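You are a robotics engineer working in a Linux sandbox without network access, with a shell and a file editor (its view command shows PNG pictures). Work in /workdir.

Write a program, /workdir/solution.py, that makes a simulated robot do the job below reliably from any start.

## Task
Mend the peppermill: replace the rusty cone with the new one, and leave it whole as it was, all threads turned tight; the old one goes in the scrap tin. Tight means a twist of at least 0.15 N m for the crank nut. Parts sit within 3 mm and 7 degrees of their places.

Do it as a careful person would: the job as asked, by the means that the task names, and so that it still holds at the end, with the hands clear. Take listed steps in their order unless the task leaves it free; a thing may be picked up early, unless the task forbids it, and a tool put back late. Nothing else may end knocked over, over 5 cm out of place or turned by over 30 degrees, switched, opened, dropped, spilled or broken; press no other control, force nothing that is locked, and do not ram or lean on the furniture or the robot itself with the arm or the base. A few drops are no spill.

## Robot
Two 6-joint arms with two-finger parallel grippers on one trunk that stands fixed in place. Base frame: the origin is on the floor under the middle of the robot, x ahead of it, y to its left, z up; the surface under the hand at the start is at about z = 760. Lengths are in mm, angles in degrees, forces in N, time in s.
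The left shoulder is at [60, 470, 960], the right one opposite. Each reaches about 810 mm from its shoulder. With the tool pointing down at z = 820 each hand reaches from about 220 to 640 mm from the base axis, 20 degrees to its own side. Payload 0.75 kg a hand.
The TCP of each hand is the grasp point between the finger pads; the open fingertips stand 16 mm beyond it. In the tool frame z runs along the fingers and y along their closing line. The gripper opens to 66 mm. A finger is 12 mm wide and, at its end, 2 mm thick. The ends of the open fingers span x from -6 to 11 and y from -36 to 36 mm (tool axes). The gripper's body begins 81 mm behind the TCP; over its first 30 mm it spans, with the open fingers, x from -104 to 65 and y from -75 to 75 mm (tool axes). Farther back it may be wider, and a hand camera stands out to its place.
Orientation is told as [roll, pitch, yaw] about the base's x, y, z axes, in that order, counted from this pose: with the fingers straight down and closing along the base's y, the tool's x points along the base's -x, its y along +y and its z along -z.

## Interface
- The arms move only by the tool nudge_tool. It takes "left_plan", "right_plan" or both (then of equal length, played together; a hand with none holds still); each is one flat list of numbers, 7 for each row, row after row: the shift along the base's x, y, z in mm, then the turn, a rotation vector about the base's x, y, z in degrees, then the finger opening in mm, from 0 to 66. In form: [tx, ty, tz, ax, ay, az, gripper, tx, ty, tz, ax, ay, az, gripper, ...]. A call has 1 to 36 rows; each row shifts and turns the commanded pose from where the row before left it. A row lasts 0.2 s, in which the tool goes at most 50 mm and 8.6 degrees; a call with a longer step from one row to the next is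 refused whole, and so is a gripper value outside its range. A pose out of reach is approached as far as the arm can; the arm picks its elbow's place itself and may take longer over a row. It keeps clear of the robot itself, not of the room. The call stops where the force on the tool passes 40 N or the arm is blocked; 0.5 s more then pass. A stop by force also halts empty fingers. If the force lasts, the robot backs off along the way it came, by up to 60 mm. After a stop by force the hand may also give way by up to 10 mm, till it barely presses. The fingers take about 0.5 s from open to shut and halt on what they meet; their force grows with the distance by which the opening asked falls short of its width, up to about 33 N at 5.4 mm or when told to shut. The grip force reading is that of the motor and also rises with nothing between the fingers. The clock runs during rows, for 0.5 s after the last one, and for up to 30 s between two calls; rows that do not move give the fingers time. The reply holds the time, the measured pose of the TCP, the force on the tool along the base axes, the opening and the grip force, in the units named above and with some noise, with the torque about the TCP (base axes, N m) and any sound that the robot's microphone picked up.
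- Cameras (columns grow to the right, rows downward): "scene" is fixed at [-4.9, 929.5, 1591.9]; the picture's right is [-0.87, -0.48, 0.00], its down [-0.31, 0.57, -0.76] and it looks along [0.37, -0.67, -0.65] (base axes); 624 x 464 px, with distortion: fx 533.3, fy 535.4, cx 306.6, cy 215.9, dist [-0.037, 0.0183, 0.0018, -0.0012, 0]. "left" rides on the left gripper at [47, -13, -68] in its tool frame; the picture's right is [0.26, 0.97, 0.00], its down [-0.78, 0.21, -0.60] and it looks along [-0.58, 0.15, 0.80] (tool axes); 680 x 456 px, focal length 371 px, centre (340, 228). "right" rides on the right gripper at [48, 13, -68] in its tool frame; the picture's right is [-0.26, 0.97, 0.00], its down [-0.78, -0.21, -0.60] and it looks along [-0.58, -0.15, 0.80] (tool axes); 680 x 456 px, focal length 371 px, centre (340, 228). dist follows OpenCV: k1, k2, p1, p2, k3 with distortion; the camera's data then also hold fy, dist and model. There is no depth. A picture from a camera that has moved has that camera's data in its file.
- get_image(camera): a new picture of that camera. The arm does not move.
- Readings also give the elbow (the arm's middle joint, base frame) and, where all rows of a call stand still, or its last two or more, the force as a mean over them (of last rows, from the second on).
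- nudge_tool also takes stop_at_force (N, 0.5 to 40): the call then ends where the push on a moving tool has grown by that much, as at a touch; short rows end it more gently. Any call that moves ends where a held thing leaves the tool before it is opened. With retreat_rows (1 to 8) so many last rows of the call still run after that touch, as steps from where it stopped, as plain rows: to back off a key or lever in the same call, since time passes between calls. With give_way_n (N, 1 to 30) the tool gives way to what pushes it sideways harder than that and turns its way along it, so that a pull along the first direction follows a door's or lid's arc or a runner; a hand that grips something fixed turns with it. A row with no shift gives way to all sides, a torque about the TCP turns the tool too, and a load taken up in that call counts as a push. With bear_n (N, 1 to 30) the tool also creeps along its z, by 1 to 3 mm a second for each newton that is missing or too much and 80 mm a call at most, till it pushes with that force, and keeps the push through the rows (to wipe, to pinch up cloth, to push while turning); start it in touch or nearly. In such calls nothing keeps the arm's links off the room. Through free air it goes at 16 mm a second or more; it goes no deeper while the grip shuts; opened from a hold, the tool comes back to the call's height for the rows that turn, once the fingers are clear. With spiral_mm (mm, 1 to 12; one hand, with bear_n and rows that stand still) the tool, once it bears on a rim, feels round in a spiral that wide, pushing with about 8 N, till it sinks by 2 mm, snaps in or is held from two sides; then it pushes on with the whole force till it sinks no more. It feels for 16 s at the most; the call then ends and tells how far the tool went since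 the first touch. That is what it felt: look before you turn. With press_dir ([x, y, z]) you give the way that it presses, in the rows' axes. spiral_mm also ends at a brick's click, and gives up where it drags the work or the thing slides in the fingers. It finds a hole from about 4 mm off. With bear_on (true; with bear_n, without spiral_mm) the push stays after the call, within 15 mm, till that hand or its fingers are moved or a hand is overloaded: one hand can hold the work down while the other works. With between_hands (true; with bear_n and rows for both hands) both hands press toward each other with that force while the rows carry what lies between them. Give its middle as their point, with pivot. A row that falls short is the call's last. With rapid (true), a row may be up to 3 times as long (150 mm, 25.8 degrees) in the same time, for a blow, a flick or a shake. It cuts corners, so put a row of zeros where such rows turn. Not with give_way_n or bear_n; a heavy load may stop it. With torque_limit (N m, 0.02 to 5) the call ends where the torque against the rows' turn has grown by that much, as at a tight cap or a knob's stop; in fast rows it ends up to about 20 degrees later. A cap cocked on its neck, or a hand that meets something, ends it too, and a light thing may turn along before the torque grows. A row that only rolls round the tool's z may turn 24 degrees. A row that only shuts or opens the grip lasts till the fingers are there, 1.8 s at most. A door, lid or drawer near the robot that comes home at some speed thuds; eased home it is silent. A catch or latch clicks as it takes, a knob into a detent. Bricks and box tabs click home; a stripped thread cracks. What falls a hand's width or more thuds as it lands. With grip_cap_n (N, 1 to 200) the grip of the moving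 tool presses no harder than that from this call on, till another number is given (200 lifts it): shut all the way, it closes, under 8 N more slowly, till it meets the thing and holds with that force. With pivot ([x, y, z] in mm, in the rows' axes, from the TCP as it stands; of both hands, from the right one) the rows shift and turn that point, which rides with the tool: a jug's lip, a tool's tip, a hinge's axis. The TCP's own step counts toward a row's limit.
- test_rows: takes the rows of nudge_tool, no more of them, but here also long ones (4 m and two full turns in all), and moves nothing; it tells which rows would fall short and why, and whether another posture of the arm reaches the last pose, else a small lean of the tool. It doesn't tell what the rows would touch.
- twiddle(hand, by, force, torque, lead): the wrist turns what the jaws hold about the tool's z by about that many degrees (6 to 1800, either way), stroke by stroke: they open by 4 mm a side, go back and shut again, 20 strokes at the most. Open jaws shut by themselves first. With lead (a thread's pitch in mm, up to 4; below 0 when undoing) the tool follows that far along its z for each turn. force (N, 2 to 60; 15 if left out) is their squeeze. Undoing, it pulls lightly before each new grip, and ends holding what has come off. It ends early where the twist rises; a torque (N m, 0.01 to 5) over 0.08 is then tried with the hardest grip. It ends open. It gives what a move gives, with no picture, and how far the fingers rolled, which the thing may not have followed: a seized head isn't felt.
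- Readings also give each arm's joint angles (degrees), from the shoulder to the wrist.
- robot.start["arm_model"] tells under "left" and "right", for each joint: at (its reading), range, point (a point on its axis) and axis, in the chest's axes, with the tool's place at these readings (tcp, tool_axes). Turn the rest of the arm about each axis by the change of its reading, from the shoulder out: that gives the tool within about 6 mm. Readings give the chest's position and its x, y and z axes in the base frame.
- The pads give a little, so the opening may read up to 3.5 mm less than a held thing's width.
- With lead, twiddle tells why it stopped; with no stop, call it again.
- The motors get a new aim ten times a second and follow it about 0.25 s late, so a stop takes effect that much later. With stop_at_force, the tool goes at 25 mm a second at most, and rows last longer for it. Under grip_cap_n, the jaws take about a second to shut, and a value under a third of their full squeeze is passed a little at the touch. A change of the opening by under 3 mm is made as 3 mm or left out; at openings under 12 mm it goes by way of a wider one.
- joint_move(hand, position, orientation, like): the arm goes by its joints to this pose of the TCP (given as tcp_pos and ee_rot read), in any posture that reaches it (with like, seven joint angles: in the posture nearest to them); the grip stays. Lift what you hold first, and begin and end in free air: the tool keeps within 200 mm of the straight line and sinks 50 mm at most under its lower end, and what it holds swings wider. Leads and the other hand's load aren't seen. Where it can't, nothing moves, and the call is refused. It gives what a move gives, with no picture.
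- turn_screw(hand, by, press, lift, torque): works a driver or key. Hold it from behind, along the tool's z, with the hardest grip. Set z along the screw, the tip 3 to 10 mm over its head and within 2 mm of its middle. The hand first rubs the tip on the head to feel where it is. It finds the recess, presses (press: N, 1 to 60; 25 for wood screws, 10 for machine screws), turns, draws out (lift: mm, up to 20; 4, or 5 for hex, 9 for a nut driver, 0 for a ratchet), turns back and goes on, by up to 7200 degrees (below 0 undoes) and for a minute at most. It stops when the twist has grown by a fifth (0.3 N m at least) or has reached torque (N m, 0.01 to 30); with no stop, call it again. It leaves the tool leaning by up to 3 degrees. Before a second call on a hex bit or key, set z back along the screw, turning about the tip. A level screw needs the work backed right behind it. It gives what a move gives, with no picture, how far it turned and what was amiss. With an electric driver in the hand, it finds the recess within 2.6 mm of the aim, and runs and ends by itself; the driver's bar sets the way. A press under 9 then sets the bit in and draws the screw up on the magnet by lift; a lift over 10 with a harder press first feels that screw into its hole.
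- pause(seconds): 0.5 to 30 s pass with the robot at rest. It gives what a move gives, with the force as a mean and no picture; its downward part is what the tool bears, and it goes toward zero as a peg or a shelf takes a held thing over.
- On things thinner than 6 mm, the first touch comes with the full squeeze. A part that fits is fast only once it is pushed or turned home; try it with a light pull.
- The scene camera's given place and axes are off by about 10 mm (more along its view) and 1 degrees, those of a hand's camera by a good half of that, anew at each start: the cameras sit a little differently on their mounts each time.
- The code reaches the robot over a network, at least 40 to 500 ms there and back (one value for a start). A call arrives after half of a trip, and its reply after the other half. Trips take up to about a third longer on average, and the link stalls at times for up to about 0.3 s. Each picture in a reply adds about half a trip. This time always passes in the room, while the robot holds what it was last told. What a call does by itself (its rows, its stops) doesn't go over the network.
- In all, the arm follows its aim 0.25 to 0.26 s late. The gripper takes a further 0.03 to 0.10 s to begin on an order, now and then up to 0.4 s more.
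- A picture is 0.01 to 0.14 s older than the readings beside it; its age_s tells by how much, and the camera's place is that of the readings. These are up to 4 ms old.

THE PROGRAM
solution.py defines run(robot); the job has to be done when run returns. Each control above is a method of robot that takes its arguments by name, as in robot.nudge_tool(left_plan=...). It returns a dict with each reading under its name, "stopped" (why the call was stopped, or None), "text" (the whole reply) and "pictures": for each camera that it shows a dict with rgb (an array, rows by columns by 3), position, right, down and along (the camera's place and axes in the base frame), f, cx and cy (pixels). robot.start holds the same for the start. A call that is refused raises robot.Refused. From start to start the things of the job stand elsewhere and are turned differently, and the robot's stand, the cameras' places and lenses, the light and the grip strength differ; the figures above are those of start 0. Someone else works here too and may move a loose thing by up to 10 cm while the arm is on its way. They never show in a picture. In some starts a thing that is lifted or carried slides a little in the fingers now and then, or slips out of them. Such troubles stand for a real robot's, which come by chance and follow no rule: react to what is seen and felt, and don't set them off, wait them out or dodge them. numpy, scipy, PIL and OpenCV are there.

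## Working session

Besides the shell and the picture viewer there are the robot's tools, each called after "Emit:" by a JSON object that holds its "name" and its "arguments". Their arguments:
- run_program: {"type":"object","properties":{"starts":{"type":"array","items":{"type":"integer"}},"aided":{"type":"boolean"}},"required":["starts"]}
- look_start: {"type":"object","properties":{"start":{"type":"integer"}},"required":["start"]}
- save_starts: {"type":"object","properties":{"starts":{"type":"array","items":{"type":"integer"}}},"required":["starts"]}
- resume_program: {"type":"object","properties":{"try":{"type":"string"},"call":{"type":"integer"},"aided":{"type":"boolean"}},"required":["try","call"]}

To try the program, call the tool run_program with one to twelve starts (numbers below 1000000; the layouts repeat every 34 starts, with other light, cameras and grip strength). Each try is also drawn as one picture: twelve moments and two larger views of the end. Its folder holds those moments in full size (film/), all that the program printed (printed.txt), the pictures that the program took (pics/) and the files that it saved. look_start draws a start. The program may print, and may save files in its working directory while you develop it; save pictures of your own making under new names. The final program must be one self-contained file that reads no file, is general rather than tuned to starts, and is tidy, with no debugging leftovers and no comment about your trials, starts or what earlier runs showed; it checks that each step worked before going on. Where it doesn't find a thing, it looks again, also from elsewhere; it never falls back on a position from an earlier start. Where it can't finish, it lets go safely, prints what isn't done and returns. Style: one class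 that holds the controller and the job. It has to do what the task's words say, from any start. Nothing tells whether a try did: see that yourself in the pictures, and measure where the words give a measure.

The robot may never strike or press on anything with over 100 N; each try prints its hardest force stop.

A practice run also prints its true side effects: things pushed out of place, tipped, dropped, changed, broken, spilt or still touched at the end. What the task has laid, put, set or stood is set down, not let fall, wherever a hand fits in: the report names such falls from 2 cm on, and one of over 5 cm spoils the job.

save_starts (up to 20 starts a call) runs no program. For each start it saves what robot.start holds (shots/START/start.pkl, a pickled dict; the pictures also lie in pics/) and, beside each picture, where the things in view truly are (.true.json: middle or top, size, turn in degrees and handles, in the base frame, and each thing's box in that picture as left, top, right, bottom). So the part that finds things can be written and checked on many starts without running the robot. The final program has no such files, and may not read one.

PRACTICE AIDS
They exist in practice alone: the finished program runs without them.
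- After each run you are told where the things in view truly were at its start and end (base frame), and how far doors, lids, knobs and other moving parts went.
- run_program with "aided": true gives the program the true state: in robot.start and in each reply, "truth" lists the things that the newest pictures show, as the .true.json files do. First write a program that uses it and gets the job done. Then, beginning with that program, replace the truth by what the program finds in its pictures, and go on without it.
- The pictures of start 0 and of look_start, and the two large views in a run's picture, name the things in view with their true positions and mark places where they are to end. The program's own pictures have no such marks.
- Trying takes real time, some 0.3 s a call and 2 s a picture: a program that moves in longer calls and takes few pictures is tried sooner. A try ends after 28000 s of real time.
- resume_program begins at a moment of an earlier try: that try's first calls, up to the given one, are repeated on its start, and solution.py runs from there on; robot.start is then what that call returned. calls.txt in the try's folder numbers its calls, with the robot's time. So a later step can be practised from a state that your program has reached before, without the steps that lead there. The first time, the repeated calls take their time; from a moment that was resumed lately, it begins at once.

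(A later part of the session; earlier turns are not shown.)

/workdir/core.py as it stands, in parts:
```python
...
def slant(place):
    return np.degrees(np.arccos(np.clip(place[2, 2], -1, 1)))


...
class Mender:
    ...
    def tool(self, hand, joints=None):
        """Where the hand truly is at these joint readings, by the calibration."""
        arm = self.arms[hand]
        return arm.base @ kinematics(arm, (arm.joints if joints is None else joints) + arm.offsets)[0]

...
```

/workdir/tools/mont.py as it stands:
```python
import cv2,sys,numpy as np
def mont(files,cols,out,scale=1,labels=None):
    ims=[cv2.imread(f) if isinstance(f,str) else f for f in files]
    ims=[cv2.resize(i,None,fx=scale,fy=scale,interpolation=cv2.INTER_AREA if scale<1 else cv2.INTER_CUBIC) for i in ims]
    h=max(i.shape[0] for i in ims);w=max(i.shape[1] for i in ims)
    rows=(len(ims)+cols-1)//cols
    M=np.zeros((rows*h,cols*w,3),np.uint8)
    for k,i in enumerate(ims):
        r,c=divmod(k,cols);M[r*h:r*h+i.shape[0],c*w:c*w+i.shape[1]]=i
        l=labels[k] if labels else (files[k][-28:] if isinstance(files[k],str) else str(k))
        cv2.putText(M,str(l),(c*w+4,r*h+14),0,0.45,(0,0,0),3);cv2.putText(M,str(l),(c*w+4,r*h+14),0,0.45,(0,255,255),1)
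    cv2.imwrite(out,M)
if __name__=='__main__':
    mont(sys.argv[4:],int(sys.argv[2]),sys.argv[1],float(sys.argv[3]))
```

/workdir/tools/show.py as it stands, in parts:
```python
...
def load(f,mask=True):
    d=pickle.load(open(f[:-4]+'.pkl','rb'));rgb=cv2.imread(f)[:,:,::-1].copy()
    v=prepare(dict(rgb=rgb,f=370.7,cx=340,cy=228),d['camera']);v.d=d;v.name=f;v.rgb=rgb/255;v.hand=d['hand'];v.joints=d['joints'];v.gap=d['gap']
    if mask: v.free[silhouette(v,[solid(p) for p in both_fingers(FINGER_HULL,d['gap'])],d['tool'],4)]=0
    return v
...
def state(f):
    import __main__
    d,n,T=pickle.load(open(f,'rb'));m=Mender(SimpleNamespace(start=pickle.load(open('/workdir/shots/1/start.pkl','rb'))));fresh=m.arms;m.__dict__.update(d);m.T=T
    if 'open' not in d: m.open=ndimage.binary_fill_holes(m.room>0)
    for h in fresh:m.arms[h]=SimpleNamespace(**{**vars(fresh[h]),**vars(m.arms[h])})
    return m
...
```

```bash
cd /workdir && cat src/c_models.py && cat src/dev.py src/exp.py src/exp_drop.py && cp -r src src_bak_039
```

```text
# The hand. Finger corners are in the tool's axes, y counted outward from the finger's inner face.

LEFT, RIGHT = "left", "right"
OTHER = {LEFT: RIGHT, RIGHT: LEFT}
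OPEN = 66.0
PINCH = 10.0
MOUNT = {hand: pose((47.5, -12.5 * side, -67.9), rigid([[0.256 * side, 0.9667, 0], [-0.7757, 0.2053 * side, -0.5967],
                                                        [-0.5769, 0.1527 * side, 0.8025]]))
         for hand, side in ((LEFT, 1), (RIGHT, -1))}
FIELD = np.array([0.86, 0.56])
FINGER_EDGES = np.array([[[8.55, 0.1, 16], [-1.95, 0, 16]], [[9.3, 2.2, 11.7], [13.8, 14.4, -12.8]],
                         [[-3, 0.3, 13], [-14.95, 3.6, -20]]])
FINGER_HULL = np.array([[8.55, 0, 16], [-1.95, 0, 16], [19, 29, -42], [-28, 7, -56], [17, 3.6, -42],
                        [-26, 50, -50], [23, 40, -30]])
FINGER_SKIN = np.array([(3 + side * (6 + 0.25 * back), share * (2 + 0.45 * back), 16 - back)
                        for back in range(0, 96, 8) for side in (-1, 0, 1) for share in (0, 1)])
BODY_SKIN = np.array([*product((-27, 0, 27), np.linspace(-75, 75, 8), (-81, -112)),
                      *product((-104, -80, -55), (-28, 0, 28), (-88, -112, -135)),
                      *product((40, 65), (-26, 0, 26), (-58, -85)),
                      *((*38 * heading(yaw)[:2], z) for yaw in range(0, 360, 45) for z in range(-230, -130, 30))])

# The arm: the distances from the TCP to the wrist and to the hand's middle, and the longest useful stretch from
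# shoulder to wrist. For each joint: how far it sags for each millimetre that a degree of it lifts the hand, its
# friction play, which grows with the load, how much more it may stick at rest, the smallest step that is asked of
# it, and the step that is sure to free it.

WRIST = 200.0
HAND_MIDDLE = 130.0
STRETCH = 590.0
SOFTNESS = np.array([0, 0.125, 0.11, 0.5, 0.5, 0])
PLAY = np.array([0.3, 0, 0, 0.07, 0.17, 0.22])
GEAR_LOSS = 0.66
STICTION = np.array([0.1, 0, 0, 0.25, 0.25, 0.3])
LEAST_STEP = np.array([0.22, 0.2, 0.3, 0.08, 0.1, 0.3])
KICK = np.array([0, 0, 0, 0.45, 0.5, 0])

# The trunk, from the chest: a deck that carries the two arms' feet.

TRUNK = [block((-150, 178), (-620, 620), (-172, -122)), *(lathe([(95, -122), (75, 30)], 60, y, 12) for y in (-470, 470))]


def both_fingers(points, gap):
    return [points * [1, side, 1] + [0, side * gap / 2, 0] for side in (-1, 1)]


def finger_hulls(gap):
    return [solid(points) for points in both_fingers(FINGER_HULL, gap)]


def hand_skin(gap):
    """Points on the hand, and the room that each of them needs."""
    points = np.vstack([*both_fingers(FINGER_SKIN, gap), BODY_SKIN])
    return points, np.minimum(0.15 * (16 - points[:, 2]), 10)


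# The mill stands on its origin with x along the crank; each part has its origin under its own middle.

BASE = [block((-56.8, 56.8), (-56.8, 56.8), (0, 7.5)), block((-49.8, 49.8), (-49.8, 49.8), (6.5, 71.5)),
        block((-54.4, 54.4), (-54.4, 54.4), (70, 76.8)), lathe([(21.5, 78), (21.5, 81.8), (19.5, 84)]),
        lathe([(5, 84), (5, 161)], facets=24), block((-3.5, 3.5), (-3.5, 3.5), (161, 169)),
        lathe([(2.9, 170), (2.9, 181.3), (1.8, 183)], facets=24)]
BASE += [ring(3, 78.5, x, y) for x in (-43, 43) for y in (-43, 43)]
PIN_TOP = 183
BOARD = [block((-50, 50), (-50, 50), (0, 10)), lathe([(4.5, 10), (4.5, 22)], facets=16)]
TIN = [solid([(x + 10 * np.cos(a), y + 10 * np.sin(a), z) for x in (-45, 45) for y in (-35, 35)
              for a in np.arange(16) * np.pi / 8 for z in (0, 25)])]
ENVELOPES = {"base": [block((-57, 57), (-57, 57), (0, 79)), block((-8, 8), (-69, 0), (0, 79)),
                      lathe([(24, 0), (14, 190)], facets=12)],
             "hopper": [lathe([(32, 0), (32, 145), (14, 162)], facets=12)],
             "crank": [block((-15, 82), (-20, 20), (145, 197))]}

CONE = [lathe([(16.4, 0), (16.1, 11), (9.6, 24.4)]), lathe([(9.1, 24.4), (9.1, 38)]), ring(5.4, 38), ring(5.4, 38),
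        ring(9.1, 38), wires([[r * heading(yaw) + (0, 0, z) for r, z in rib] for yaw in np.arange(16) * 22.5
                              for rib in (((16.9, 1), (16.5, 11)), ((16.5, 11), (10, 23.5)))])]
HOPPER = [lathe([(26.5, 0), (26.5, 39)]), lathe([(26.5, 37.3), (30.05, 41), (30.05, 60)]), ring(26.95, 60)]
BORE = [ring(21, 0), ring(25, 60)]
LID = [lathe([(31, 5.7), (31, 8.5), (10, 15.7)]), lathe([(10, 15.7), (10, 28)]), ring(5.5, 28),
       lathe([(26.5, 0), (26.5, 6)])]
CRANK = [block((-9.95, 9.95), (-9.95, 9.95), (0, 10)), block((9.9, 74.5), (-5.9, 5.9), (0.5, 4.6)),
         lathe([(6.4, 5.3), (10.75, 11.2), (10.75, 30.3), (6.1, 34.8)], 66), ring(5.5, 10, sides=4)]
NUT = [lathe([(11.75, 0), (11.75, 14.2), (7.8, 18.6), (2, 20.2)])]


def part(shape, seat, holds, steps, tilts, topple=28, sure=0.3, hand=LEFT):
    """seat is its height on the mill. holds are the x, z and width of the places where it can be pinched, the first
    being the one for fitting it. On its way down the shaft it passes the steps. It can rest at the tilts, and rocks
    upright from a tilt up to topple. A fit that scores sure is believed. The hand brings it to its end."""
    return SimpleNamespace(shape=shape, seat=seat, holds=holds, steps=steps, tilts=tilts, topple=topple, sure=sure,
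                           hand=hand, corners=np.unique(np.vstack([body.ends[:, 0] for body in shape]), axis=0))


NUT_WIDTH = 24
PARTS = {"nut": part(NUT, 170, [(0, 10.5, NUT_WIDTH)], (183,), (0, 90)),
         "crank": part(CRANK, 160, [(0, 8.5, 20), (66, 20, 21.5)], (183, 170), (0, 88, -88, 180), 20),
         "lid": part(LID, 132, [(0, 23.5, 20), (0, 4, 58)], (183, 170, 161, 138), (0, 137, 180), 55),
         "hopper": part(HOPPER, 78, [(0, 48, 60), (0, 18, 53)], (122, 84), (0, 87, 180)),
         "old cone": part(CONE, 84, [(0, 31.5, 18), (0, 6, 33)], (), (0, 105), sure=0.2, hand=RIGHT),
         "new cone": part(CONE, 84, [(0, 31.5, 18), (0, 6, 33)], (183, 170, 161), (0, 27, 105), sure=0.2)}
DROOPS = [pose(rotation=turn([0, angle, 0])) for angle in (0, 5.5, 11)]
THREAD = 6.0
PITCH = 1.0
FACET = 45

# The table is charted in square cells.

CELL = 4
CELLS = np.stack(np.meshgrid(np.arange(100, 820, CELL), np.arange(-460, 820, CELL), indexing="ij"), -1)


def charted(chart, points):
    cells = np.clip(np.round((points[..., :2] - CELLS[0, 0]) / CELL).astype(int), 0, np.array(chart.shape) - 1)
    return chart[cells[..., 0], cells[..., 1]]


def middle(name, place):
    corners = carry(place, PARTS[name].corners)
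    return (corners.min(0) + corners.max(0)) / 2


def resting(name, point, rotation):
    """The pose of a part that is turned so and rests on the level of this point, with its middle over it."""
    turned = pose(rotation=rotation)
    lowest = carry(turned, PARTS[name].corners)[:, 2].min()
    return pose(point - np.append(middle(name, turned)[:2], lowest), rotation)


def grasping(hold, yaw, lean):
    """The hand's pose, in the part's frame, as it pinches the part at a hold."""
    height = hold[1] + 4 * min(abs(np.sin(np.radians(lean))), 0.5)
    return pointing((hold[0], 0, height), yaw, lean) @ pose((0, 0, -PINCH))


def girth(name, grasp):
    """How wide a part is where this grasp pinches it."""
    pinch = carry(grasp, (0, 0, PINCH))
    return min(PARTS[name].holds, key=lambda hold: norm(pinch - (hold[0], 0, hold[1])))[2]


def opening(width):
    return min(width + 16, OPEN)




import pickle, time, base64
np.set_printoptions(suppress=True, precision=1, linewidth=200)
STATE = None
LOG = open('log.txt', 'w', buffering=1)
LOG2 = open('settle.txt', 'w', buffering=1)
def log(*a): print(*a, file=LOG)
class Spy:
    def __init__(s, r): s.r = r; s.start = r.start; s.Refused = r.Refused; s.T = {}; s.n = 0; s.tr(r.start); s.calls = []
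    def tr(s, r):
        for t in r.get('truth', []): s.T[t['name']] = t
    def __getattr__(s, k):
        def f(**a):
            r = getattr(s.r, k)(**a); s.n += 1; s.tr(r)
            s.calls.append((s.n, k, a, {x: y for x, y in r.items() if x != 'pictures'}))
            x = [t for t in r['text'].split('\n') if not t.startswith(('left_', 'right_', 'chest', 't:', 'left joints', 'right joints', 'taken'))]
            if x or r['stopped']: log('  #%d' % s.n, k, x)
            return r
        return f
class Dev(Mender):
    def look(s, hand, *a, **k):
        v = super().look(hand, *a, **k); v.name = 'v%03d' % s.robot.n; s.lastname = v.name
        cv2.imwrite(v.name + '.png', np.asarray(v.picture['rgb'])[:, :, ::-1])
        pickle.dump(dict(camera=v.camera, tool=s.tool(hand), joints=v.joints, gap=s.reply[hand + '_finger_gap'], mill=s.mill, table=s.table, truth=dict(s.robot.T), hand=hand, fitted=dict(s.fitted), mount=s.arms[hand].mount, grip=s.arms[hand].grip, held=s.arms[hand].held, places=dict(getattr(s, 'places', {}))), open(v.name + '.pkl', 'wb'))
        return v
    def note(s, tag, name, score, place):
        if tag == 'settle': print('#%d' % s.robot.n, score, place.round(1), s.arms[name].bias.round(2).tolist(), file=LOG2); return
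        if tag == 'trouble': log('#%d' % s.robot.n, 'TROUBLE', name); s.save(); return
        if tag in ('moments', 'press'): log('#%d' % s.robot.n, tag, '%.2f' % score, *[int(round(x * (100 if tag == 'moments' else 1))) for x in place]); return
        h = s.busy
        if tag in ('closed', 'down', 'aimed', 'lowered', 'nut'):
            log('#%d' % s.robot.n, tag, name, '%.2f' % score, 'err', difference(s.tool(h), place), 'F', s.reply[h + '_ft_force'], 'gap', s.reply[h + '_finger_gap'])
        elif tag == 'grip': log('#%d' % s.robot.n, tag, name, '%.2f' % score, difference(place, s.tool(h) @ s.arms[h].grip))
        elif tag in ('mill', 'shaft'): log('#%d' % s.robot.n, tag, name, '%.2f' % score, difference(place, raised(s.mill, PARTS[name].seat if name else 0)))
        else: log('#%d' % s.robot.n, tag, name, '%.2f' % score, place[:3, 3], 'yaw %.0f tilt %.0f' % (bearing(place[:, 0]), slant(place)))
    def scene(s):
        cv2.imwrite('s%03d.png' % (s.robot.n + 1), np.asarray(s.robot.get_image(camera='scene')['pictures']['scene']['rgb'])[:, :, ::-1])
    def st(s, tag, hand='left', target=None):
        t = s.tool(hand); A = s.arms[hand]
        log('#%d' % s.robot.n, tag, 't', s.reply['t'], 'p', t[:3, 3] - (0 if s.mill is None else s.mill[:3, 3]), *(() if target is None else ('err', difference(t, target))), 'lag', solve_joints(A, A.command, A.joints) - A.joints, 'F', s.reply[hand + '_ft_force'], 'Mz', s.reply[hand + '_moment'][2], 'gap', s.reply[hand + '_finger_gap'])
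    def truth(s, *names):
        log('     truth', *['%s %s y%d t%d;' % (n, np.array(t['centre']).astype(int), t['yaw'], t['tilt']) for n in names for t in [s.robot.T.get(n)] if t and 'yaw' in t and 'centre' in t])
    def save(s, tag=''):
        d = {k: v for k, v in s.__dict__.items() if k != 'robot' and not callable(v)}
        d['reply'] = {k: v for k, v in d['reply'].items() if k != 'pictures'}
        pickle.dump((d, s.robot.n, s.robot.T), open('state_%d.pkl' % s.robot.n, 'wb')); log('== saved', s.robot.n, tag, time.strftime('%H:%M:%S'))
    def next_step(s):
        s.save(str(s.fitted)); return super().next_step()
def run(robot):
    spy = Spy(robot)
    try:
        import signal
        def bell(*a): raise RuntimeError('WATCHDOG')
        signal.signal(signal.SIGALRM, bell); signal.alarm(2400)
    except Exception as e: log('no alarm', e)
    if STATE:
        m = Dev.__new__(Dev); d, spy.n, T = pickle.loads(base64.b64decode(STATE)); m.__dict__.update(d); m.robot = spy; m.__dict__.setdefault('trunk', placed(TRUNK, pose((0, 0, 960)))); m.__dict__.setdefault('ready', True); m.__dict__.setdefault('home', m.mill[:3, 3]); spy.T = {**T, **spy.T}
    else: m = Dev(spy)
    try: exp(m, 'left')
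    except Exception:
        import traceback; log(traceback.format_exc()[-900:]); print('EXC')
    finally: pickle.dump(m.robot.calls, open('calls.pkl', 'wb'))
def exp(m, L):
    m.mend(); m.truth(*m.robot.T); m.save('end')
def exp(m, L):
    import zlib
    rng = np.random.default_rng(zlib.crc32(np.asarray(m.robot.start['pictures']['scene']['rgb']).tobytes()))
    follow, pick = m.follow, m.pick
    plan = SimpleNamespace(left=None, drops=0)
    def p(hand, name):
        shaft = name in m.fitted
        plan.left = (rng.uniform(8, 40) if shaft else rng.uniform(5, 20)) if rng.uniform() < (0.12 if shaft else 0.4) and plan.drops < 4 else None
        pick(hand, name)
    def f(hand, path, touching=False):
        A = m.arms[hand]
        if A.held and plan.left is not None and A.gap == 0:
            if plan.left < len(path) + 2:
                k = min(int(plan.left), len(path) - 1); plan.left = None; plan.drops += 1
                follow(hand, path[:k + 1], True)
                log('#%d' % m.robot.n, 'INJECTED DROP', A.held, 'at', (m.tool(hand) @ A.grip)[:3, 3] - m.mill[:3, 3])
                m.set_gap(hand, min(A.width + 8, 66)); m.set_gap(hand, 0); m.anchor(hand)
                raise Trouble('injected drop')
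            plan.left -= len(path) + 2
        follow(hand, path, touching)
    m.follow, m.pick = f, p
    m.mend(); m.truth(*m.robot.T); m.save('end')
```

```bash
cd /workdir && ls runs | tail -20 && cat tools/show.py && grep -n "" runs/039*66*/log.txt | sed -n '/#3[6-9][0-9]/,$p' | cut -c1-220 | head -70
```

```text
037_start24
037_start26
037_start27
037_start28
037_start29
037_start30
038_start10
038_start22
038_start31
038_start32
038_start33
038_start4
039_start35
039_start36
039_start39
039_start40
039_start61
039_start62
039_start63
039_start66
import sys,pickle,glob; sys.path[:0]=['/workdir','/workdir/tools']
from core import *
from mont import mont
np.set_printoptions(suppress=True,precision=2,linewidth=160)
def load(f,mask=True):
    d=pickle.load(open(f[:-4]+'.pkl','rb'));rgb=cv2.imread(f)[:,:,::-1].copy()
    v=prepare(dict(rgb=rgb,f=370.7,cx=340,cy=228),d['camera']);v.d=d;v.name=f;v.rgb=rgb/255;v.hand=d['hand'];v.joints=d['joints'];v.gap=d['gap']
    if mask: v.free[silhouette(v,[solid(p) for p in both_fingers(FINGER_HULL,d['gap'])],d['tool'],4)]=0
    return v
def draw(v,items=(),scale=1,gamma=.7,mask=False):
    im=cv2.resize((255*v.rgb[:,:,::-1]**gamma).astype(np.uint8),None,fx=scale,fy=scale,interpolation=cv2.INTER_CUBIC)
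    if mask:
        cs,_=cv2.findContours(1-v.free,cv2.RETR_LIST,cv2.CHAIN_APPROX_NONE);cv2.drawContours(im,[(c*scale).astype(int) for c in cs],-1,(255,0,0),1)
    for k,(s,p) in enumerate(items):
        c=contour(v,s,p)
        for q in c[1][c[3]]: cv2.circle(im,tuple(map(int,((q+.5)*scale-.5).round())),1 if scale>1.5 else 0,[(0,255,255),(255,0,255),(0,255,0),(0,0,255)][k%4],-1)
    return im
def millshape(f): return Mender.mill_shape(SimpleNamespace(fitted=f))

def state(f):
    import __main__
    d,n,T=pickle.load(open(f,'rb'));m=Mender(SimpleNamespace(start=pickle.load(open('/workdir/shots/1/start.pkl','rb'))));fresh=m.arms;m.__dict__.update(d);m.T=T
    if 'open' not in d: m.open=ndimage.binary_fill_holes(m.room>0)
    for h in fresh:m.arms[h]=SimpleNamespace(**{**vars(fresh[h]),**vars(m.arms[h])})
    return m
def reaim(m,v):
    A=m.arms[v.d['hand']];tool=pose(A.shift)@kinematics(A,v.d['joints']+A.offsets)[0];v.camera=tool@A.mount;v.free[:]=1
    v.free[silhouette(v,[solid(p) for p in both_fingers(FINGER_HULL,v.d['gap'])],tool,4)]=0;return v
92:#360 hover old cone 0.27 [ 400. -187.  777.] yaw -138 tilt 104
93:#372 closed old cone 0.00 err [ 0.2  0.4 -1.4  0.5  0.  -0.1] F [-1.1, -1.6, 0.3] gap 33.3
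94:#374 grip old cone 0.34 [ 0.7  1.9  2.6 -2.1  1.5  0.8]
95:#374 TROUBLE the hand cannot reach into the tin
96:== saved 374  18:44:10
97:#377 grip old cone 0.38 [ 0.2 -0.2  0.5 -0.1  0.3  0.3]
98:#381 down old cone 3.18 err [ 0.7 -0.6  3.2  0.1 -0.1 -0.1] F [-5.2, -5.5, 14.3] gap 33.3
99:#389 mill  0.50 [-0.5  0.4  0.1  0.1  0.1 -0.1]
100:== saved 389 {} 18:44:45
101:#395 tin  0.52 [ 510.5 -152.9  751.7] yaw 84 tilt 2
102:#400 examine old cone 0.35 [ 371.4 -193.6  776. ] yaw 94 tilt 107
103:#403 hover old cone 0.35 [ 371.6 -192.3  779.3] yaw 94 tilt 107
104:#412 closed old cone 0.00 err [-1.3 -0.1 -0.3 -0.   0.2  0.1] F [0.1, 0.8, 0.5] gap 33.0
105:#414 grip old cone 0.39 [ 0.3  0.3  0.3  0.2  0.1 -0.4]
106:#414 TROUBLE the hand cannot reach into the tin
107:== saved 414  18:45:27
108:#415 INJECTED DROP old cone at [ -80.8 -299.9   54.8]
109:#418 TROUBLE injected drop
110:== saved 418  18:45:33
111:  #423 nudge_tool ['right hand out of reach, approached as far as the arm can: row 6 (row 6: joint 5 at its end (1 is at the shoulder); short by 34.0 mm and 1.0 degrees)']
112:  #425 nudge_tool ['right hand out of reach, approached as far as the arm can: row 1 (row 1: joint 5 at its end (1 is at the shoulder); short by 13.0 mm and 1.0 degrees)']
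113:#426 TROUBLE a pose was out of reach
114:== saved 426  18:45:40
115:  #429 nudge_tool ['right hand out of reach, approached as far as the arm can: row 1 (row 1: joint 5 at its end (1 is at the shoulder); short by 13.0 mm and 1.0 degrees)']
116:  #431 nudge_tool ['right hand out of reach, approached as far as the arm can: row 1 (row 1: joint 5 at its end (1 is at the shoulder); short by 13.0 mm and 1.0 degrees)']
117:#432 TROUBLE a pose was out of reach
118:== saved 432  18:45:49
119:  #435 nudge_tool ['right hand out of reach, approached as far as the arm can: row 1 (row 1: joint 5 at its end (1 is at the shoulder); short by 13.0 mm and 1.0 degrees)']
120:  #437 nudge_tool ['right hand out of reach, approached as far as the arm can: row 1 (row 1: joint 5 at its end (1 is at the shoulder); short by 13.0 mm and 1.0 degrees)']
121:#438 TROUBLE a pose was out of reach
122:== saved 438  18:45:53
123:  #441 nudge_tool ['right hand out of reach, approached as far as the arm can: row 1 (row 1: joint 5 at its end (1 is at the shoulder); short by 13.0 mm and 1.0 degrees)']
124:  #443 nudge_tool ['right hand out of reach, approached as far as the arm can: row 1 (row 1: joint 5 at its end (1 is at the shoulder); short by 13.0 mm and 1.0 degrees)']
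125:#444 TROUBLE a pose was out of reach
126:== saved 444  18:45:57
127:  #447 nudge_tool ['right hand out of reach, approached as far as the arm can: row 1 (row 1: joint 5 at its end (1 is at the shoulder); short by 12.0 mm and 1.0 degrees)']
128:  #449 nudge_tool ['right hand out of reach, approached as far as the arm can: row 1 (row 1: joint 5 at its end (1 is at the shoulder); short by 13.0 mm and 1.0 degrees)']
129:#450 TROUBLE a pose was out of reach
130:== saved 450  18:46:00
131:  #453 nudge_tool ['right hand out of reach, approached as far as the arm can: row 1 (row 1: joint 5 at its end (1 is at the shoulder); short by 13.0 mm and 1.0 degrees)']
132:  #455 nudge_tool ['right hand out of reach, approached as far as the arm can: row 1 (row 1: joint 5 at its end (1 is at the shoulder); short by 12.0 mm and 1.0 degrees)']
133:#456 TROUBLE a pose was out of reach
134:== saved 456  18:46:05
135:  #459 nudge_tool ['right hand out of reach, approached as far as the arm can: row 1 (row 1: joint 5 at its end (1 is at the shoulder); short by 11.0 mm and 1.0 degrees)']
136:  #461 nudge_tool ['right hand out of reach, approached as far as the arm can: row 1 (row 1: joint 5 at its end (1 is at the shoulder); short by 12.0 mm and 1.0 degrees)']
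137:#462 TROUBLE a pose was out of reach
138:== saved 462  18:46:10
139:  #465 nudge_tool ['right hand out of reach, approached as far as the arm can: row 1 (row 1: joint 5 at its end (1 is at the shoulder); short by 12.0 mm and 1.0 degrees)']
140:  #467 nudge_tool ['right hand out of reach, approached as far as the arm can: row 1 (row 1: joint 5 at its end (1 is at the shoulder); short by 13.0 mm and 1.0 degrees)']
141:#468 TROUBLE a pose was out of reach
142:== saved 468  18:46:14
143:  #471 nudge_tool ['right hand out of reach, approached as far as the arm can: row 1 (row 1: joint 5 at its end (1 is at the shoulder); short by 13.0 mm and 1.0 degrees)']
144:  #473 nudge_tool ['right hand out of reach, approached as far as the arm can: row 1 (row 1: joint 5 at its end (1 is at the shoulder); short by 13.0 mm and 1.0 degrees)']
145:#474 TROUBLE a pose was out of reach
146:== saved 474  18:46:19
147:  #477 nudge_tool ['right hand out of reach, approached as far as the arm can: row 1 (row 1: joint 5 at its end (1 is at the shoulder); short by 13.0 mm and 1.0 degrees)']
148:  #479 nudge_tool ['right hand out of reach, approached as far as the arm can: row 1 (row 1: joint 5 at its end (1 is at the shoulder); short by 13.0 mm and 1.0 degrees)']
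149:#480 TROUBLE a pose was out of reach
150:== saved 480  18:46:23
151:  #483 nudge_tool ['right hand out of reach, approached as far as the arm can: row 1 (row 1: joint 5 at its end (1 is at the shoulder); short by 13.0 mm and 1.0 degrees)']
152:  #485 nudge_tool ['right hand out of reach, approached as far as the arm can: row 1 (row 1: joint 5 at its end (1 is at the shoulder); short by 13.0 mm and 1.0 degrees)']
153:#486 TROUBLE a pose was out of reach
154:== saved 486  18:46:28
155:  #489 nudge_tool ['right hand out of reach, approached as far as the arm can: row 1 (row 1: joint 5 at its end (1 is at the shoulder); short by 12.0 mm and 1.0 degrees)']
156:  #491 nudge_tool ['right hand out of reach, approached as far as the arm can: row 1 (row 1: joint 5 at its end (1 is at the shoulder); short by 12.0 mm and 1.0 degrees)']
157:#492 TROUBLE a pose was out of reach
158:== saved 492  18:46:32
159:  #495 nudge_tool ['right hand out of reach, approached as far as the arm can: row 1 (row 1: joint 5 at its end (1 is at the shoulder); short by 13.0 mm and 1.0 degrees)']
160:  #497 nudge_tool ['right hand out of reach, approached as far as the arm can: row 1 (row 1: joint 5 at its end (1 is at the shoulder); short by 12.0 mm and 1.0 degrees)']
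161:#498 TROUBLE a pose was out of reach
```

```bash
cd /workdir && cat src/b_shapes.py
```

```text
# A thing is modelled as a list of convex solids, whose outline is fitted to the edges in a picture.

SCORE = itemgetter(0)
NEAREST = 15


def solid(points):
    hull = ConvexHull(points)
    first, second = np.repeat(np.arange(len(hull.simplices)), 3), hull.neighbors.ravel()
    ends = hull.simplices[:, [[1, 2], [0, 2], [0, 1]]].reshape(-1, 2)
    bend = np.sum(hull.equations[first, :3] * hull.equations[second, :3], axis=1)
    keep = (first < second) & (bend < 0.9999)
    return SimpleNamespace(planes=np.unique(hull.equations.round(5), axis=0), ends=hull.points[ends[keep]],
                           sides=hull.equations[np.stack([first, second], 1)[keep]], sharp=bend[keep] < 0.8)


def lathe(profile, x=0.0, y=0.0, facets=40):
    arc = np.linspace(0, 2 * np.pi, facets, endpoint=False)
    return solid([(x + r * np.cos(a), y + r * np.sin(a), z) for r, z in profile for a in arc])


def block(xs, ys, zs):
    return solid([(x, y, z) for x in xs for y in ys for z in zs])


def wires(segments):
    """Bare edges that are seen from every side and hide nothing."""
    sides = np.tile([[0, 0, 0, 1.0], [0, 0, 0, -1.0]], (len(segments), 1, 1))
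    return SimpleNamespace(planes=sides[0, :1], ends=np.array(segments, float), sides=sides,
                           sharp=np.zeros(len(segments), bool))


def ring(radius, z, x=0.0, y=0.0, sides=32):
    arc = np.linspace(0, 2 * np.pi, sides + 1) + np.pi / 4
    points = np.stack([x + radius * np.cos(arc), y + radius * np.sin(arc), z + 0 * arc], 1)
    return wires(np.stack([points[:-1], points[1:]], 1))


def placed(solids, place):
    back = inv(place)
    return [SimpleNamespace(planes=body.planes @ back, ends=carry(place, body.ends), sides=body.sides @ back,
                            sharp=body.sharp) for body in solids]


def distances(points, solids):
    """No more than each point's distance from the nearest solid; below zero inside one."""
    return np.min([(points @ body.planes[:, :3].T + body.planes[:, 3]).max(1)
                   for body in solids if len(body.planes) > 1], axis=0)


def hidden(points, eye, solids):
    covered = np.zeros(len(points), bool)
    for body in solids:
        normals, offsets = body.planes[:, :3], body.planes[:, 3] + 0.4
        here, there = points @ normals.T + offsets, eye @ normals.T + offsets
        crossing = here / (here - there + 1e-12)
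        enter = np.where(here > 0, np.where(there > 0, 2, crossing), 0).max(1)
        leave = np.where((here <= 0) & (there > 0), crossing, 1).min(1)
        covered |= enter < leave
    return covered


def outline(solids, eye, spacing):
    """Evenly spaced points, with their tangents, on the silhouettes and creases that the eye sees."""
    points, tangents = [], []
    for body in solids:
        facing = body.sides @ np.append(eye, 1) > 0
        shown = (facing[:, 0] != facing[:, 1]) | (facing.all(1) & body.sharp)
        starts, stops = body.ends[shown].transpose(1, 0, 2)
        length = norm(stops - starts, axis=1)
        count = np.diff(np.round(np.append(0, np.cumsum(length)) / spacing)).astype(int)
        edge = np.repeat(np.arange(len(starts)), count)
        share = (np.arange(len(edge)) - np.repeat(np.cumsum(count) - count, count) + 0.5) / count[edge]
        points.append(starts[edge] + (stops - starts)[edge] * share[:, None])
        tangents.append(((stops - starts) / length[:, None])[edge])
    points, tangents = np.vstack(points), np.vstack(tangents)
    seen = ~hidden(points, eye, solids)
    return points[seen], tangents[seen]


def prepare(picture, camera):
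    """A view: the picture's colours and their slopes, the camera's pose, and which pixels are of use."""
    rgb = np.asarray(picture["rgb"], np.float32) / 255
    lab = cv2.cvtColor(rgb ** 0.8, cv2.COLOR_RGB2Lab)
    smooth = cv2.GaussianBlur(lab * np.float32([1, 1.4, 1.4]), (0, 0), 0.9)
    return SimpleNamespace(picture=picture, lab=lab, camera=camera, focal=picture["f"],
                           slopes=[cv2.Sobel(smooth, -1, dx, 1 - dx, scale=1 / 8) for dx in (1, 0)],
                           centre=np.array([picture["cx"], picture["cy"]]) - 0.5,
                           free=np.ones(lab.shape[:2], np.uint8))


def project(view, points, place=np.eye(4)):
    points = carry(inv(view.camera) @ place, points)
    return view.focal * points[..., :2] / np.maximum(points[..., 2:], 1) + view.centre


def ray(view, pixel):
    direction = (pixel - view.centre) / view.focal @ view.camera[:3, :2].T + view.camera[:3, 2]
    return direction / norm(direction, axis=-1, keepdims=True)


def on_level(view, pixel, height):
    direction = ray(view, pixel)
    return view.camera[:3, 3] + direction * (height - view.camera[2, 3]) / np.minimum(direction[..., 2:], -0.05)


def sample(image, pixels):
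    pixels = pixels.astype(np.float32)
    return cv2.remap(image, pixels[..., 0], pixels[..., 1], cv2.INTER_LINEAR)


def silhouette(view, solids, place=np.eye(4), margin=0):
    mask = np.zeros(view.free.shape, np.uint8)
    for body in solids:
        ends = carry(inv(view.camera) @ place, body.ends)
        ends = ends[(ends[..., 2] > NEAREST).any(1)]
        if len(ends):
            way = ends[:, ::-1] - ends
            ends += way * np.maximum(NEAREST - ends[..., 2:], 0) / (np.abs(way[..., 2:]) + 1e-9)
            pixels = project(view, ends.reshape(-1, 3), view.camera)
            cv2.fillConvexPoly(mask, cv2.convexHull(pixels.round().astype(np.int32)), 1)
    return cv2.dilate(mask, np.ones((2 * margin + 1,) * 2)) > 0


def contour(view, solids, place, pitch=3):
    """The outline's points, their pixels, its normals there, and which of the pixels are of use."""
    eye = carry(inv(place), view.camera[:3, 3])
    points, tangents = outline(solids, eye, pitch * norm(eye) / view.focal)
    pixels = project(view, points, place)
    ahead = project(view, points + 0.1 * tangents, place) - pixels
    normals = ahead[:, ::-1] * [1, -1] / (norm(ahead, axis=1, keepdims=True) + 1e-9)
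    usable = ((pixels > 3) & (pixels < np.array(view.free.shape[::-1]) - 4)).all(1)
    usable[usable] = view.free[tuple(pixels[usable].round().astype(int).T[::-1])] > 0
    return points, pixels, normals, usable


def edge_peaks(view, pixels, normals, reach):
    """Where edges cross each normal of the outline, and how strong they are."""
    steps = np.arange(-reach - 1, reach + 2.0)
    line = pixels[:, None] + steps[:, None] * normals[:, None]
    gx, gy = (sample(slope, line) for slope in view.slopes)
    nx, ny = normals[:, None, :1], normals[:, None, 1:]
    across, along = norm(gx * nx + gy * ny, axis=-1), norm(gx * ny - gy * nx, axis=-1)
    left, middle, right = across[:, :-2], across[:, 1:-1], across[:, 2:]
    peak = (middle > left) & (middle >= right) & (sample(view.free, line)[:, 1:-1] > 0)
    offset = steps[1:-1] + peak * 0.5 * (left - right) / np.minimum(left + right - 2 * middle, -1e-6)
    strength = np.maximum(middle - 1.5 * along[:, 1:-1] - 0.3, 0) * peak
    return offset, strength / (strength + 1.5)


def edge_maps(view):
    """For each of twelve directions, the strength of the edges that face that way."""
    gx, gy = view.slopes
    xx, xy, yy = (gx * gx).sum(2), (gx * gy).sum(2), (gy * gy).sum(2)
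    steepness = [np.sqrt(np.abs(c * c * xx + 2 * c * s * xy + s * s * yy))
                 for c, s, _ in np.float32([heading(angle) for angle in range(0, 180, 15)])]
    strengths = [np.maximum(steepness[k] - 1.5 * steepness[k - 6] - 0.3, 0) for k in range(12)]
    return np.array([255 * cv2.blur(strength / (strength + 1.5), (3, 3)) * view.free for strength in strengths], np.uint8)


def widened(maps, width):
    return np.array([cv2.blur(cv2.dilate(strength, np.ones((width, width))), (width, width)) for strength in maps])


def directions(normals):
    return np.round(bearing(normals.T) / 15).astype(int) % 12


def slide(view, maps, solids, guesses, reach):
    """Slides the outline of each guess over the picture; gives score, guess and the guess swung round the eye
    to where it fits best, the best first."""
    border, side = 2 * reach, 2 * reach + 1
    maps = [np.pad(strength, border) for strength in maps]
    free, eye, found = np.pad(view.free, border).astype(np.float32), view.camera[:3, 3], []
    for guess in guesses:
        _, pixels, normals, _ = contour(view, solids, guess, 4)
        corners = pixels.round().astype(int) + reach
        inside = ((corners >= 0) & (corners <= np.array(free.shape[::-1]) - side)).all(1)
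        if inside.sum() < 10:
            continue
        total, count = np.zeros((2, side, side), np.float32)
        for (x, y), k in zip(corners[inside], directions(normals[inside])):
            total += maps[k][y:y + side, x:x + side]
            count += free[y:y + side, x:x + side]
        scores = total / np.maximum(count, 0.7 * len(pixels))
        shift = np.array(np.unravel_index(scores.argmax(), scores.shape)[::-1]) - reach
        middle = pixels[inside].mean(0)
        swing = turn(np.degrees(np.cross(ray(view, middle), ray(view, middle + shift))))
        found.append((scores.max(), guess, pose(eye - swing @ eye, swing) @ guess))
    return sorted(found, key=SCORE, reverse=True)


def shake(view, ladder, solids, start, spread):
    """Tries a crowd of poses round the start, then ever closer round the best of them."""
    points, _, normals, usable = contour(view, solids, start, 5)
    points, normals = points[usable], normals[usable]
    if len(points) < 8:
        return start
    middle, best, random = points.mean(0), np.zeros((1, 6)), np.random.default_rng(0)
    for maps, share in zip(ladder, (1, 0.5, 0.25, 0.12)):
        steps = best[random.integers(len(best), size=1000)] + random.normal(size=(1000, 6)) * spread * share
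        moved = points + steps[:, None, :3] + np.cross(np.radians(steps[:, None, 3:]), points - middle)
        pixels = project(view, moved, start).round().astype(int).clip(0, np.array(view.free.shape[::-1]) - 1)
        best = steps[np.argsort(-maps[directions(normals), pixels[..., 1], pixels[..., 0]].mean(1))[:15]]
    return shifted(start @ pose(middle), best[0]) @ pose(-middle)


def refine(views, solids, guess, spread, reaches=(10, 5, 3), start=None, shown=0.4):
    """Fits the outline to the edges nearby; spread is how far the guess may be off along and about its axes.

    Gives the mean strength of the edges under the outline, of which at least the share shown counts, and the pose."""
    place = guess if start is None else start
    stiffness = np.diag(1 / np.square(spread))

    def travel(to):
        return np.concatenate([np.sum((project(view, points, to) - pixels) * normals, 1)
                               for view, points, pixels, normals in traces])

    for reach in reaches:
        contours = [(view, *contour(view, solids, place)) for view in views]
        traces = [(view, points[usable], pixels[usable], normals[usable])
                  for view, points, pixels, normals, usable in contours if usable.sum() > 10]
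        if not traces:
            return 0.0, guess
        offset, strength = np.concatenate([edge_peaks(view, *trace, reach) for view, _, *trace in traces], 1)
        slope = np.stack([travel(shifted(place, 0.01 * axis)) for axis in np.eye(6)], 1) / 0.01
        for width in np.geomspace(reach / 2, max(reach / 5, 0.7), 6):
            moved = travel(place)
            pull = strength * np.exp(-0.5 * ((offset - moved[:, None]) / width) ** 2)
            total = pull.sum(1)
            error = (pull * offset).sum(1) / (total + 1e-9) - moved
            weight = total / (total + 0.3) * np.minimum(total, 1) ** 0.5 / (6 * width ** 2)
            away = difference(inv(guess) @ place, np.eye(4))
            place = shifted(place, np.linalg.solve(slope.T * weight @ slope + stiffness,
                                                   slope.T * weight @ error - stiffness @ away))
    return total.sum() / max(len(total), shown * sum(len(entry[1]) for entry in contours)), place


def locate(view, solids, guesses, reach, spread, keep=3):
    """The best fits, with their scores, within reach pixels of the guesses, the best first."""
    maps, fits = edge_maps(view), []
    ladder = [widened(maps, width) for width in (7, 5, 3, 1)]
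    for _, guess, swung in slide(view, maps, solids, guesses, reach)[:keep]:
        start = shake(view, ladder, solids, swung, np.minimum(spread, (3, 3, 7, 8, 8, 8)))
        fits.append(refine([view], solids, pose(start[:3, 3], guess[:3, :3]), spread, (6, 3, 3), start))
    return sorted(fits, key=SCORE, reverse=True) or [(0.0, guesses[0])]


def bare_table(view):
    """The pixels of the table: the largest smooth green patch, glare and all, and the patches of like colour."""
    slope = norm(np.dstack(view.slopes), axis=2)
    smooth = ndimage.binary_opening((slope < max(2, 3 * np.median(slope))) & (view.free > 0), iterations=3)
    patches, count = ndimage.label(smooth)
    labels = np.arange(count + 1)
    green = ndimage.sum(smooth & (view.lab[..., 1] < -4), patches, labels)
    colours = np.transpose([ndimage.mean(view.lab[..., channel], patches, labels) for channel in (1, 2)])
    table = smooth & (norm(colours - colours[green.argmax()], axis=1) < 4)[patches]
    return table | ndimage.binary_closing(table, iterations=5)


def plain(view, region):
    """The pixels of a region that have its prevailing colour."""
    region, lab = region & (view.free > 0), cv2.GaussianBlur(view.lab, (0, 0), 1.5) * (0.6, 1, 1)
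    return region & (norm(lab - np.median(lab[region], axis=0), axis=2) < 9) if region.any() else region


def warm(view, chroma):
    """The pixels that are red, orange or brown, and at least this strong in colour."""
    a, b = cv2.GaussianBlur(view.lab, (0, 0), 1.5).transpose(2, 0, 1)[1:]
    return (np.abs(bearing((a, b)) - 60) < 50) & (np.hypot(a, b) > chroma) & ~bare_table(view)


def covering(view, mask, points, size):
    """The share of a patch of this size round each point that the mask covers in the picture."""
    width = max(int(size * view.focal / np.median(norm(points - view.camera[:3, 3], axis=-1))), 1)
    share = cv2.blur((mask & (view.free > 0)).astype(np.float32), (width, width))
    return sample(share, project(view, points)[None])[0]
```

```bash
cd /workdir && cat > tools/t7.py <<'E'
from show import *
m=state('runs/039_start66/state_418.pkl')
A=m.arms['right'];print(A.limits);print(A.joints, m.tool('right')[:3,3], slant(m.tool('right')))
C=pickle.load(open('runs/039_start66/calls.pkl','rb'))
for n,k,a,r in C:
    if 400<=n<=432: print(n,k,r.get('right_tcp_pos'),r.get('right_ee_rot'),r.get('right_joint angles'))
import collections
for f in sorted(glob.glob('runs/03[3-9]*/calls.pkl')):
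    C=pickle.load(open(f,'rb'))
    J={h:np.array([r[h+'_joint angles'] for n,k,a,r in C if h+'_joint angles' in r]) for h in('left','right')}
    print(f[5:16],*[(J[h].min(0)[[3,4,5]].round().astype(int).tolist(),J[h].max(0)[[3,4,5]].round().astype(int).tolist()) for h in J], sum('out of reach' in r['text'] for n,k,a,r in C))
E
python3 tools/t7.py 2>&1 | cut -c1-200
```

```text
[[-175. -104.    2. -175. -105. -175.]
 [ 175.   70.  178.  175.  126.  175.]]
[29.99 44.67 75.62 22.55 95.   28.42] [ 380.62 -194.48  820.79] 141.6200503892078
400 get_image None None None
401 nudge_tool [354.0, -269.3, 888.2] [3.6, -15.0, 64.6] [27.7, 3.2, 0.0, 122.6, 16.7, 45.5, -48.2]
402 nudge_tool [376.6, -200.7, 825.7] [2.3, 39.7, -2.4] [30.0, 44.8, 0.0, 75.6, 22.1, 93.3, 27.7]
403 get_image None None None
404 nudge_tool [375.0, -199.9, 812.5] [1.9, 40.4, -3.1] [30.0, 46.4, 0.0, 75.6, 22.5, 92.4, 27.7]
405 nudge_tool [375.7, -199.2, 815.8] [2.2, 40.2, -2.9] [30.0, 46.0, 0.0, 75.6, 22.6, 92.5, 27.7]
406 nudge_tool [376.0, -199.5, 801.8] [2.1, 40.0, -3.0] [30.0, 47.5, 0.0, 75.6, 22.4, 90.9, 27.2]
407 nudge_tool [376.0, -199.3, 794.1] [2.1, 39.9, -3.1] [30.0, 48.4, 0.0, 75.7, 22.4, 90.0, 26.9]
408 nudge_tool [375.7, -199.3, 794.2] [2.1, 40.1, -3.1] [30.0, 48.4, 0.0, 75.7, 22.5, 90.1, 26.9]
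409 nudge_tool [375.8, -199.9, 794.0] [1.9, 40.1, -3.1] [30.0, 48.4, 0.0, 75.7, 22.3, 90.2, 26.9]
410 nudge_tool [375.9, -199.3, 793.8] [2.1, 40.0, -3.1] [30.0, 48.4, 0.0, 75.7, 22.5, 90.0, 26.9]
411 nudge_tool [375.7, -199.2, 793.9] [2.2, 40.0, -3.1] [30.0, 48.4, 0.0, 75.7, 22.5, 90.0, 26.9]
412 nudge_tool [375.7, -199.6, 793.9] [2.1, 40.0, -3.1] [30.0, 48.4, 0.0, 75.7, 22.5, 90.1, 26.9]
413 nudge_tool [374.0, -201.1, 810.8] [1.4, 40.8, -3.5] [30.0, 46.7, 0.0, 75.7, 22.4, 92.6, 27.8]
414 get_image None None None
415 nudge_tool [371.8, -202.3, 827.0] [1.1, 41.6, -3.4] [30.0, 45.1, 0.0, 75.7, 22.5, 94.9, 28.4]
416 nudge_tool [372.7, -201.9, 829.9] [1.4, 41.2, -3.2] [30.0, 44.7, 0.0, 75.7, 22.5, 94.9, 28.4]
417 nudge_tool [372.8, -201.8, 830.2] [1.4, 41.2, -3.2] [30.0, 44.6, 0.0, 75.6, 22.5, 94.9, 28.4]
418 joint_move [372.3, -201.7, 830.2] [1.4, 41.3, -3.2] [30.0, 44.6, 0.0, 75.7, 22.5, 95.0, 28.4]
419 nudge_tool [372.4, -201.6, 830.2] [1.5, 41.3, -3.2] [30.0, 44.6, 0.0, 75.7, 22.6, 94.9, 28.4]
420 nudge_tool [372.0, -201.5, 830.5] [1.5, 41.4, -3.2] [30.0, 44.6, 0.0, 75.7, 22.7, 95.1, 28.4]
421 nudge_tool [369.3, -203.2, 890.8] [1.5, 42.1, -2.7] [30.0, 38.9, 0.0, 74.1, 23.2, 102.6, 31.0]
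422 nudge_tool [369.3, -203.1, 891.3] [1.5, 42.2, -2.7] [30.0, 38.9, 0.0, 74.0, 23.2, 102.6, 31.0]
423 nudge_tool [369.3, -206.8, 1033.3] [1.1, 43.2, -1.3] [29.9, 33.2, 0.0, 56.7, 27.0, 125.3, 40.3]
424 joint_move [368.7, -206.8, 1034.0] [1.2, 43.4, -1.1] [29.9, 33.2, 0.0, 56.6, 27.2, 125.4, 40.3]
425 nudge_tool [368.7, -206.8, 1034.1] [1.3, 43.4, -1.1] [29.9, 33.2, 0.0, 56.6, 27.3, 125.4, 40.3]
426 joint_move [368.8, -206.7, 1034.0] [1.4, 43.3, -1.1] [29.9, 33.2, 0.0, 56.7, 27.3, 125.3, 40.3]
427 nudge_tool [368.8, -206.7, 1034.0] [1.4, 43.3, -1.1] [29.9, 33.2, 0.0, 56.7, 27.3, 125.3, 40.3]
428 nudge_tool [368.7, -206.7, 1034.0] [1.3, 43.3, -1.1] [29.9, 33.2, 0.0, 56.7, 27.3, 125.3, 40.3]
429 nudge_tool [368.6, -206.9, 1034.2] [1.3, 43.4, -1.1] [29.9, 33.2, 0.0, 56.7, 27.3, 125.4, 40.3]
430 joint_move [368.7, -206.8, 1034.1] [1.4, 43.3, -1.1] [29.9, 33.2, 0.0, 56.7, 27.3, 125.3, 40.3]
431 nudge_tool [368.6, -206.9, 1034.0] [1.3, 43.4, -1.1] [29.9, 33.1, 0.0, 56.8, 27.3, 125.3, 40.3]
432 joint_move [368.6, -206.8, 1034.0] [1.3, 43.3, -1.1] [29.9, 33.1, 0.0, 56.8, 27.3, 125.3, 40.3]
033_start12 ([36, -12, 48], [126, 18, 118]) ([37, -25, 63], [105, 23, 118]) 0
033_start13 ([38, -18, 41], [138, 63, 117]) ([37, -25, 63], [103, 28, 118]) 0
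033_start15 ([37, -17, 44], [142, 18, 118]) ([37, -8, 54], [104, 18, 118]) 0
033_start16 ([39, -14, 44], [122, 18, 117]) ([37, -24, 60], [103, 17, 118]) 0
033_start4/ ([38, -16, 44], [120, 18, 117]) ([38, -29, 62], [103, 19, 118]) 0
033_start9/ ([38, -17, 26], [135, 56, 117]) ([37, -28, 64], [104, 25, 117]) 0
034_start12 ([36, -15, 39], [148, 18, 120]) ([37, -25, 50], [105, 23, 118]) 0
034_start13 ([38, -18, 35], [145, 18, 118]) ([37, -25, 53], [103, 27, 118]) 0
034_start15 ([37, -18, 33], [143, 18, 118]) ([36, -8, 47], [110, 18, 119]) 0
034_start16 ([36, -17, 31], [152, 56, 119]) ([36, -24, 52], [103, 17, 118]) 0
034_start4/ ([37, -59, 35], [119, 44, 117]) ([37, -29, 62], [103, 19, 118]) 0
034_start9/ ([37, -18, 26], [146, 58, 118]) ([37, -28, 49], [108, 25, 117]) 0
035_start17 ([36, -19, 37], [153, 18, 118]) ([37, -18, 45], [112, 17, 118]) 0
035_start18 ([38, -11, 43], [132, 18, 117]) ([37, -22, 54], [108, 26, 117]) 0
035_start19 ([37, -15, 37], [145, 19, 119]) ([37, -25, 44], [118, 18, 118]) 0
035_start20 ([31, -15, 28], [145, 18, 117]) ([36, -29, 49], [105, 19, 117]) 0
035_start21 ([38, -18, 30], [146, 18, 117]) ([36, -11, 48], [109, 18, 119]) 0
035_start22 ([38, -15, 23], [154, 19, 117]) ([37, -13, 48], [108, 17, 118]) 0
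035_start23 ([38, -19, 28], [145, 18, 117]) ([37, -28, 46], [112, 20, 118]) 0
035_start38 ([36, -13, 48], [109, 18, 120]) ([38, -29, 62], [103, 19, 118]) 0
036_start0/ ([88, -61, 62], [140, 0, 123]) ([68, 0, 98], [68, 0, 98]) 0
037_start24 ([38, -28, 32], [143, 18, 117]) ([37, -26, 50], [104, 23, 118]) 0
037_start26 ([37, -16, 27], [144, 18, 118]) ([38, -31, 50], [104, 17, 118]) 0
037_start27 ([35, -18, 25], [149, 18, 118]) ([36, -28, 48], [103, 25, 119]) 0
037_start28 ([36, -16, 35], [151, 19, 120]) ([37, -7, 46], [117, 17, 118]) 0
037_start29 ([36, -13, 27], [144, 50, 120]) ([37, -18, 43], [116, 18, 118]) 3
037_start30 ([31, -13, 29], [136, 18, 116]) ([36, -19, 44], [117, 17, 118]) 0
038_start10 ([36, -29, 25], [153, 32, 121]) ([37, -27, 51], [105, 25, 118]) 0
038_start22 ([38, -14, 23], [148, 48, 118]) ([36, -13, 47], [112, 18, 118]) 0
038_start31 ([36, -25, 22], [152, 18, 118]) ([37, -22, 51], [110, 22, 122]) 0
038_start32 ([35, -26, 42], [137, 32, 121]) ([37, -19, 48], [105, 21, 118]) 0
038_start33 ([38, -14, 27], [152, 21, 117]) ([37, -30, 43], [118, 21, 119]) 0
038_start4/ ([35, -61, 31], [144, 18, 117]) ([37, -29, 54], [103, 19, 118]) 0
039_start35 ([38, -30, 24], [149, 42, 117]) ([37, -28, 51], [104, 20, 118]) 0
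039_start36 ([30, -45, 25], [146, 21, 119]) ([36, -27, 43], [154, 18, 119]) 0
039_start39 ([37, -45, 22], [154, 25, 118]) ([37, -9, 46], [110, 19, 118]) 0
039_start40 ([37, -37, 25], [148, 72, 121]) ([37, -13, 42], [153, 34, 124]) 0
039_start61 ([36, -16, 23], [142, 55, 117]) ([37, -27, 53], [104, 25, 118]) 5
039_start62 ([38, -16, 30], [154, 57, 117]) ([37, -6, 46], [118, 17, 118]) 0
039_start63 ([34, -13, 29], [151, 54, 119]) ([37, -18, 43], [116, 17, 118]) 0
039_start66 ([38, -12, 30], [129, 18, 118]) ([37, -23, 46], [123, 28, 126]) 37
```

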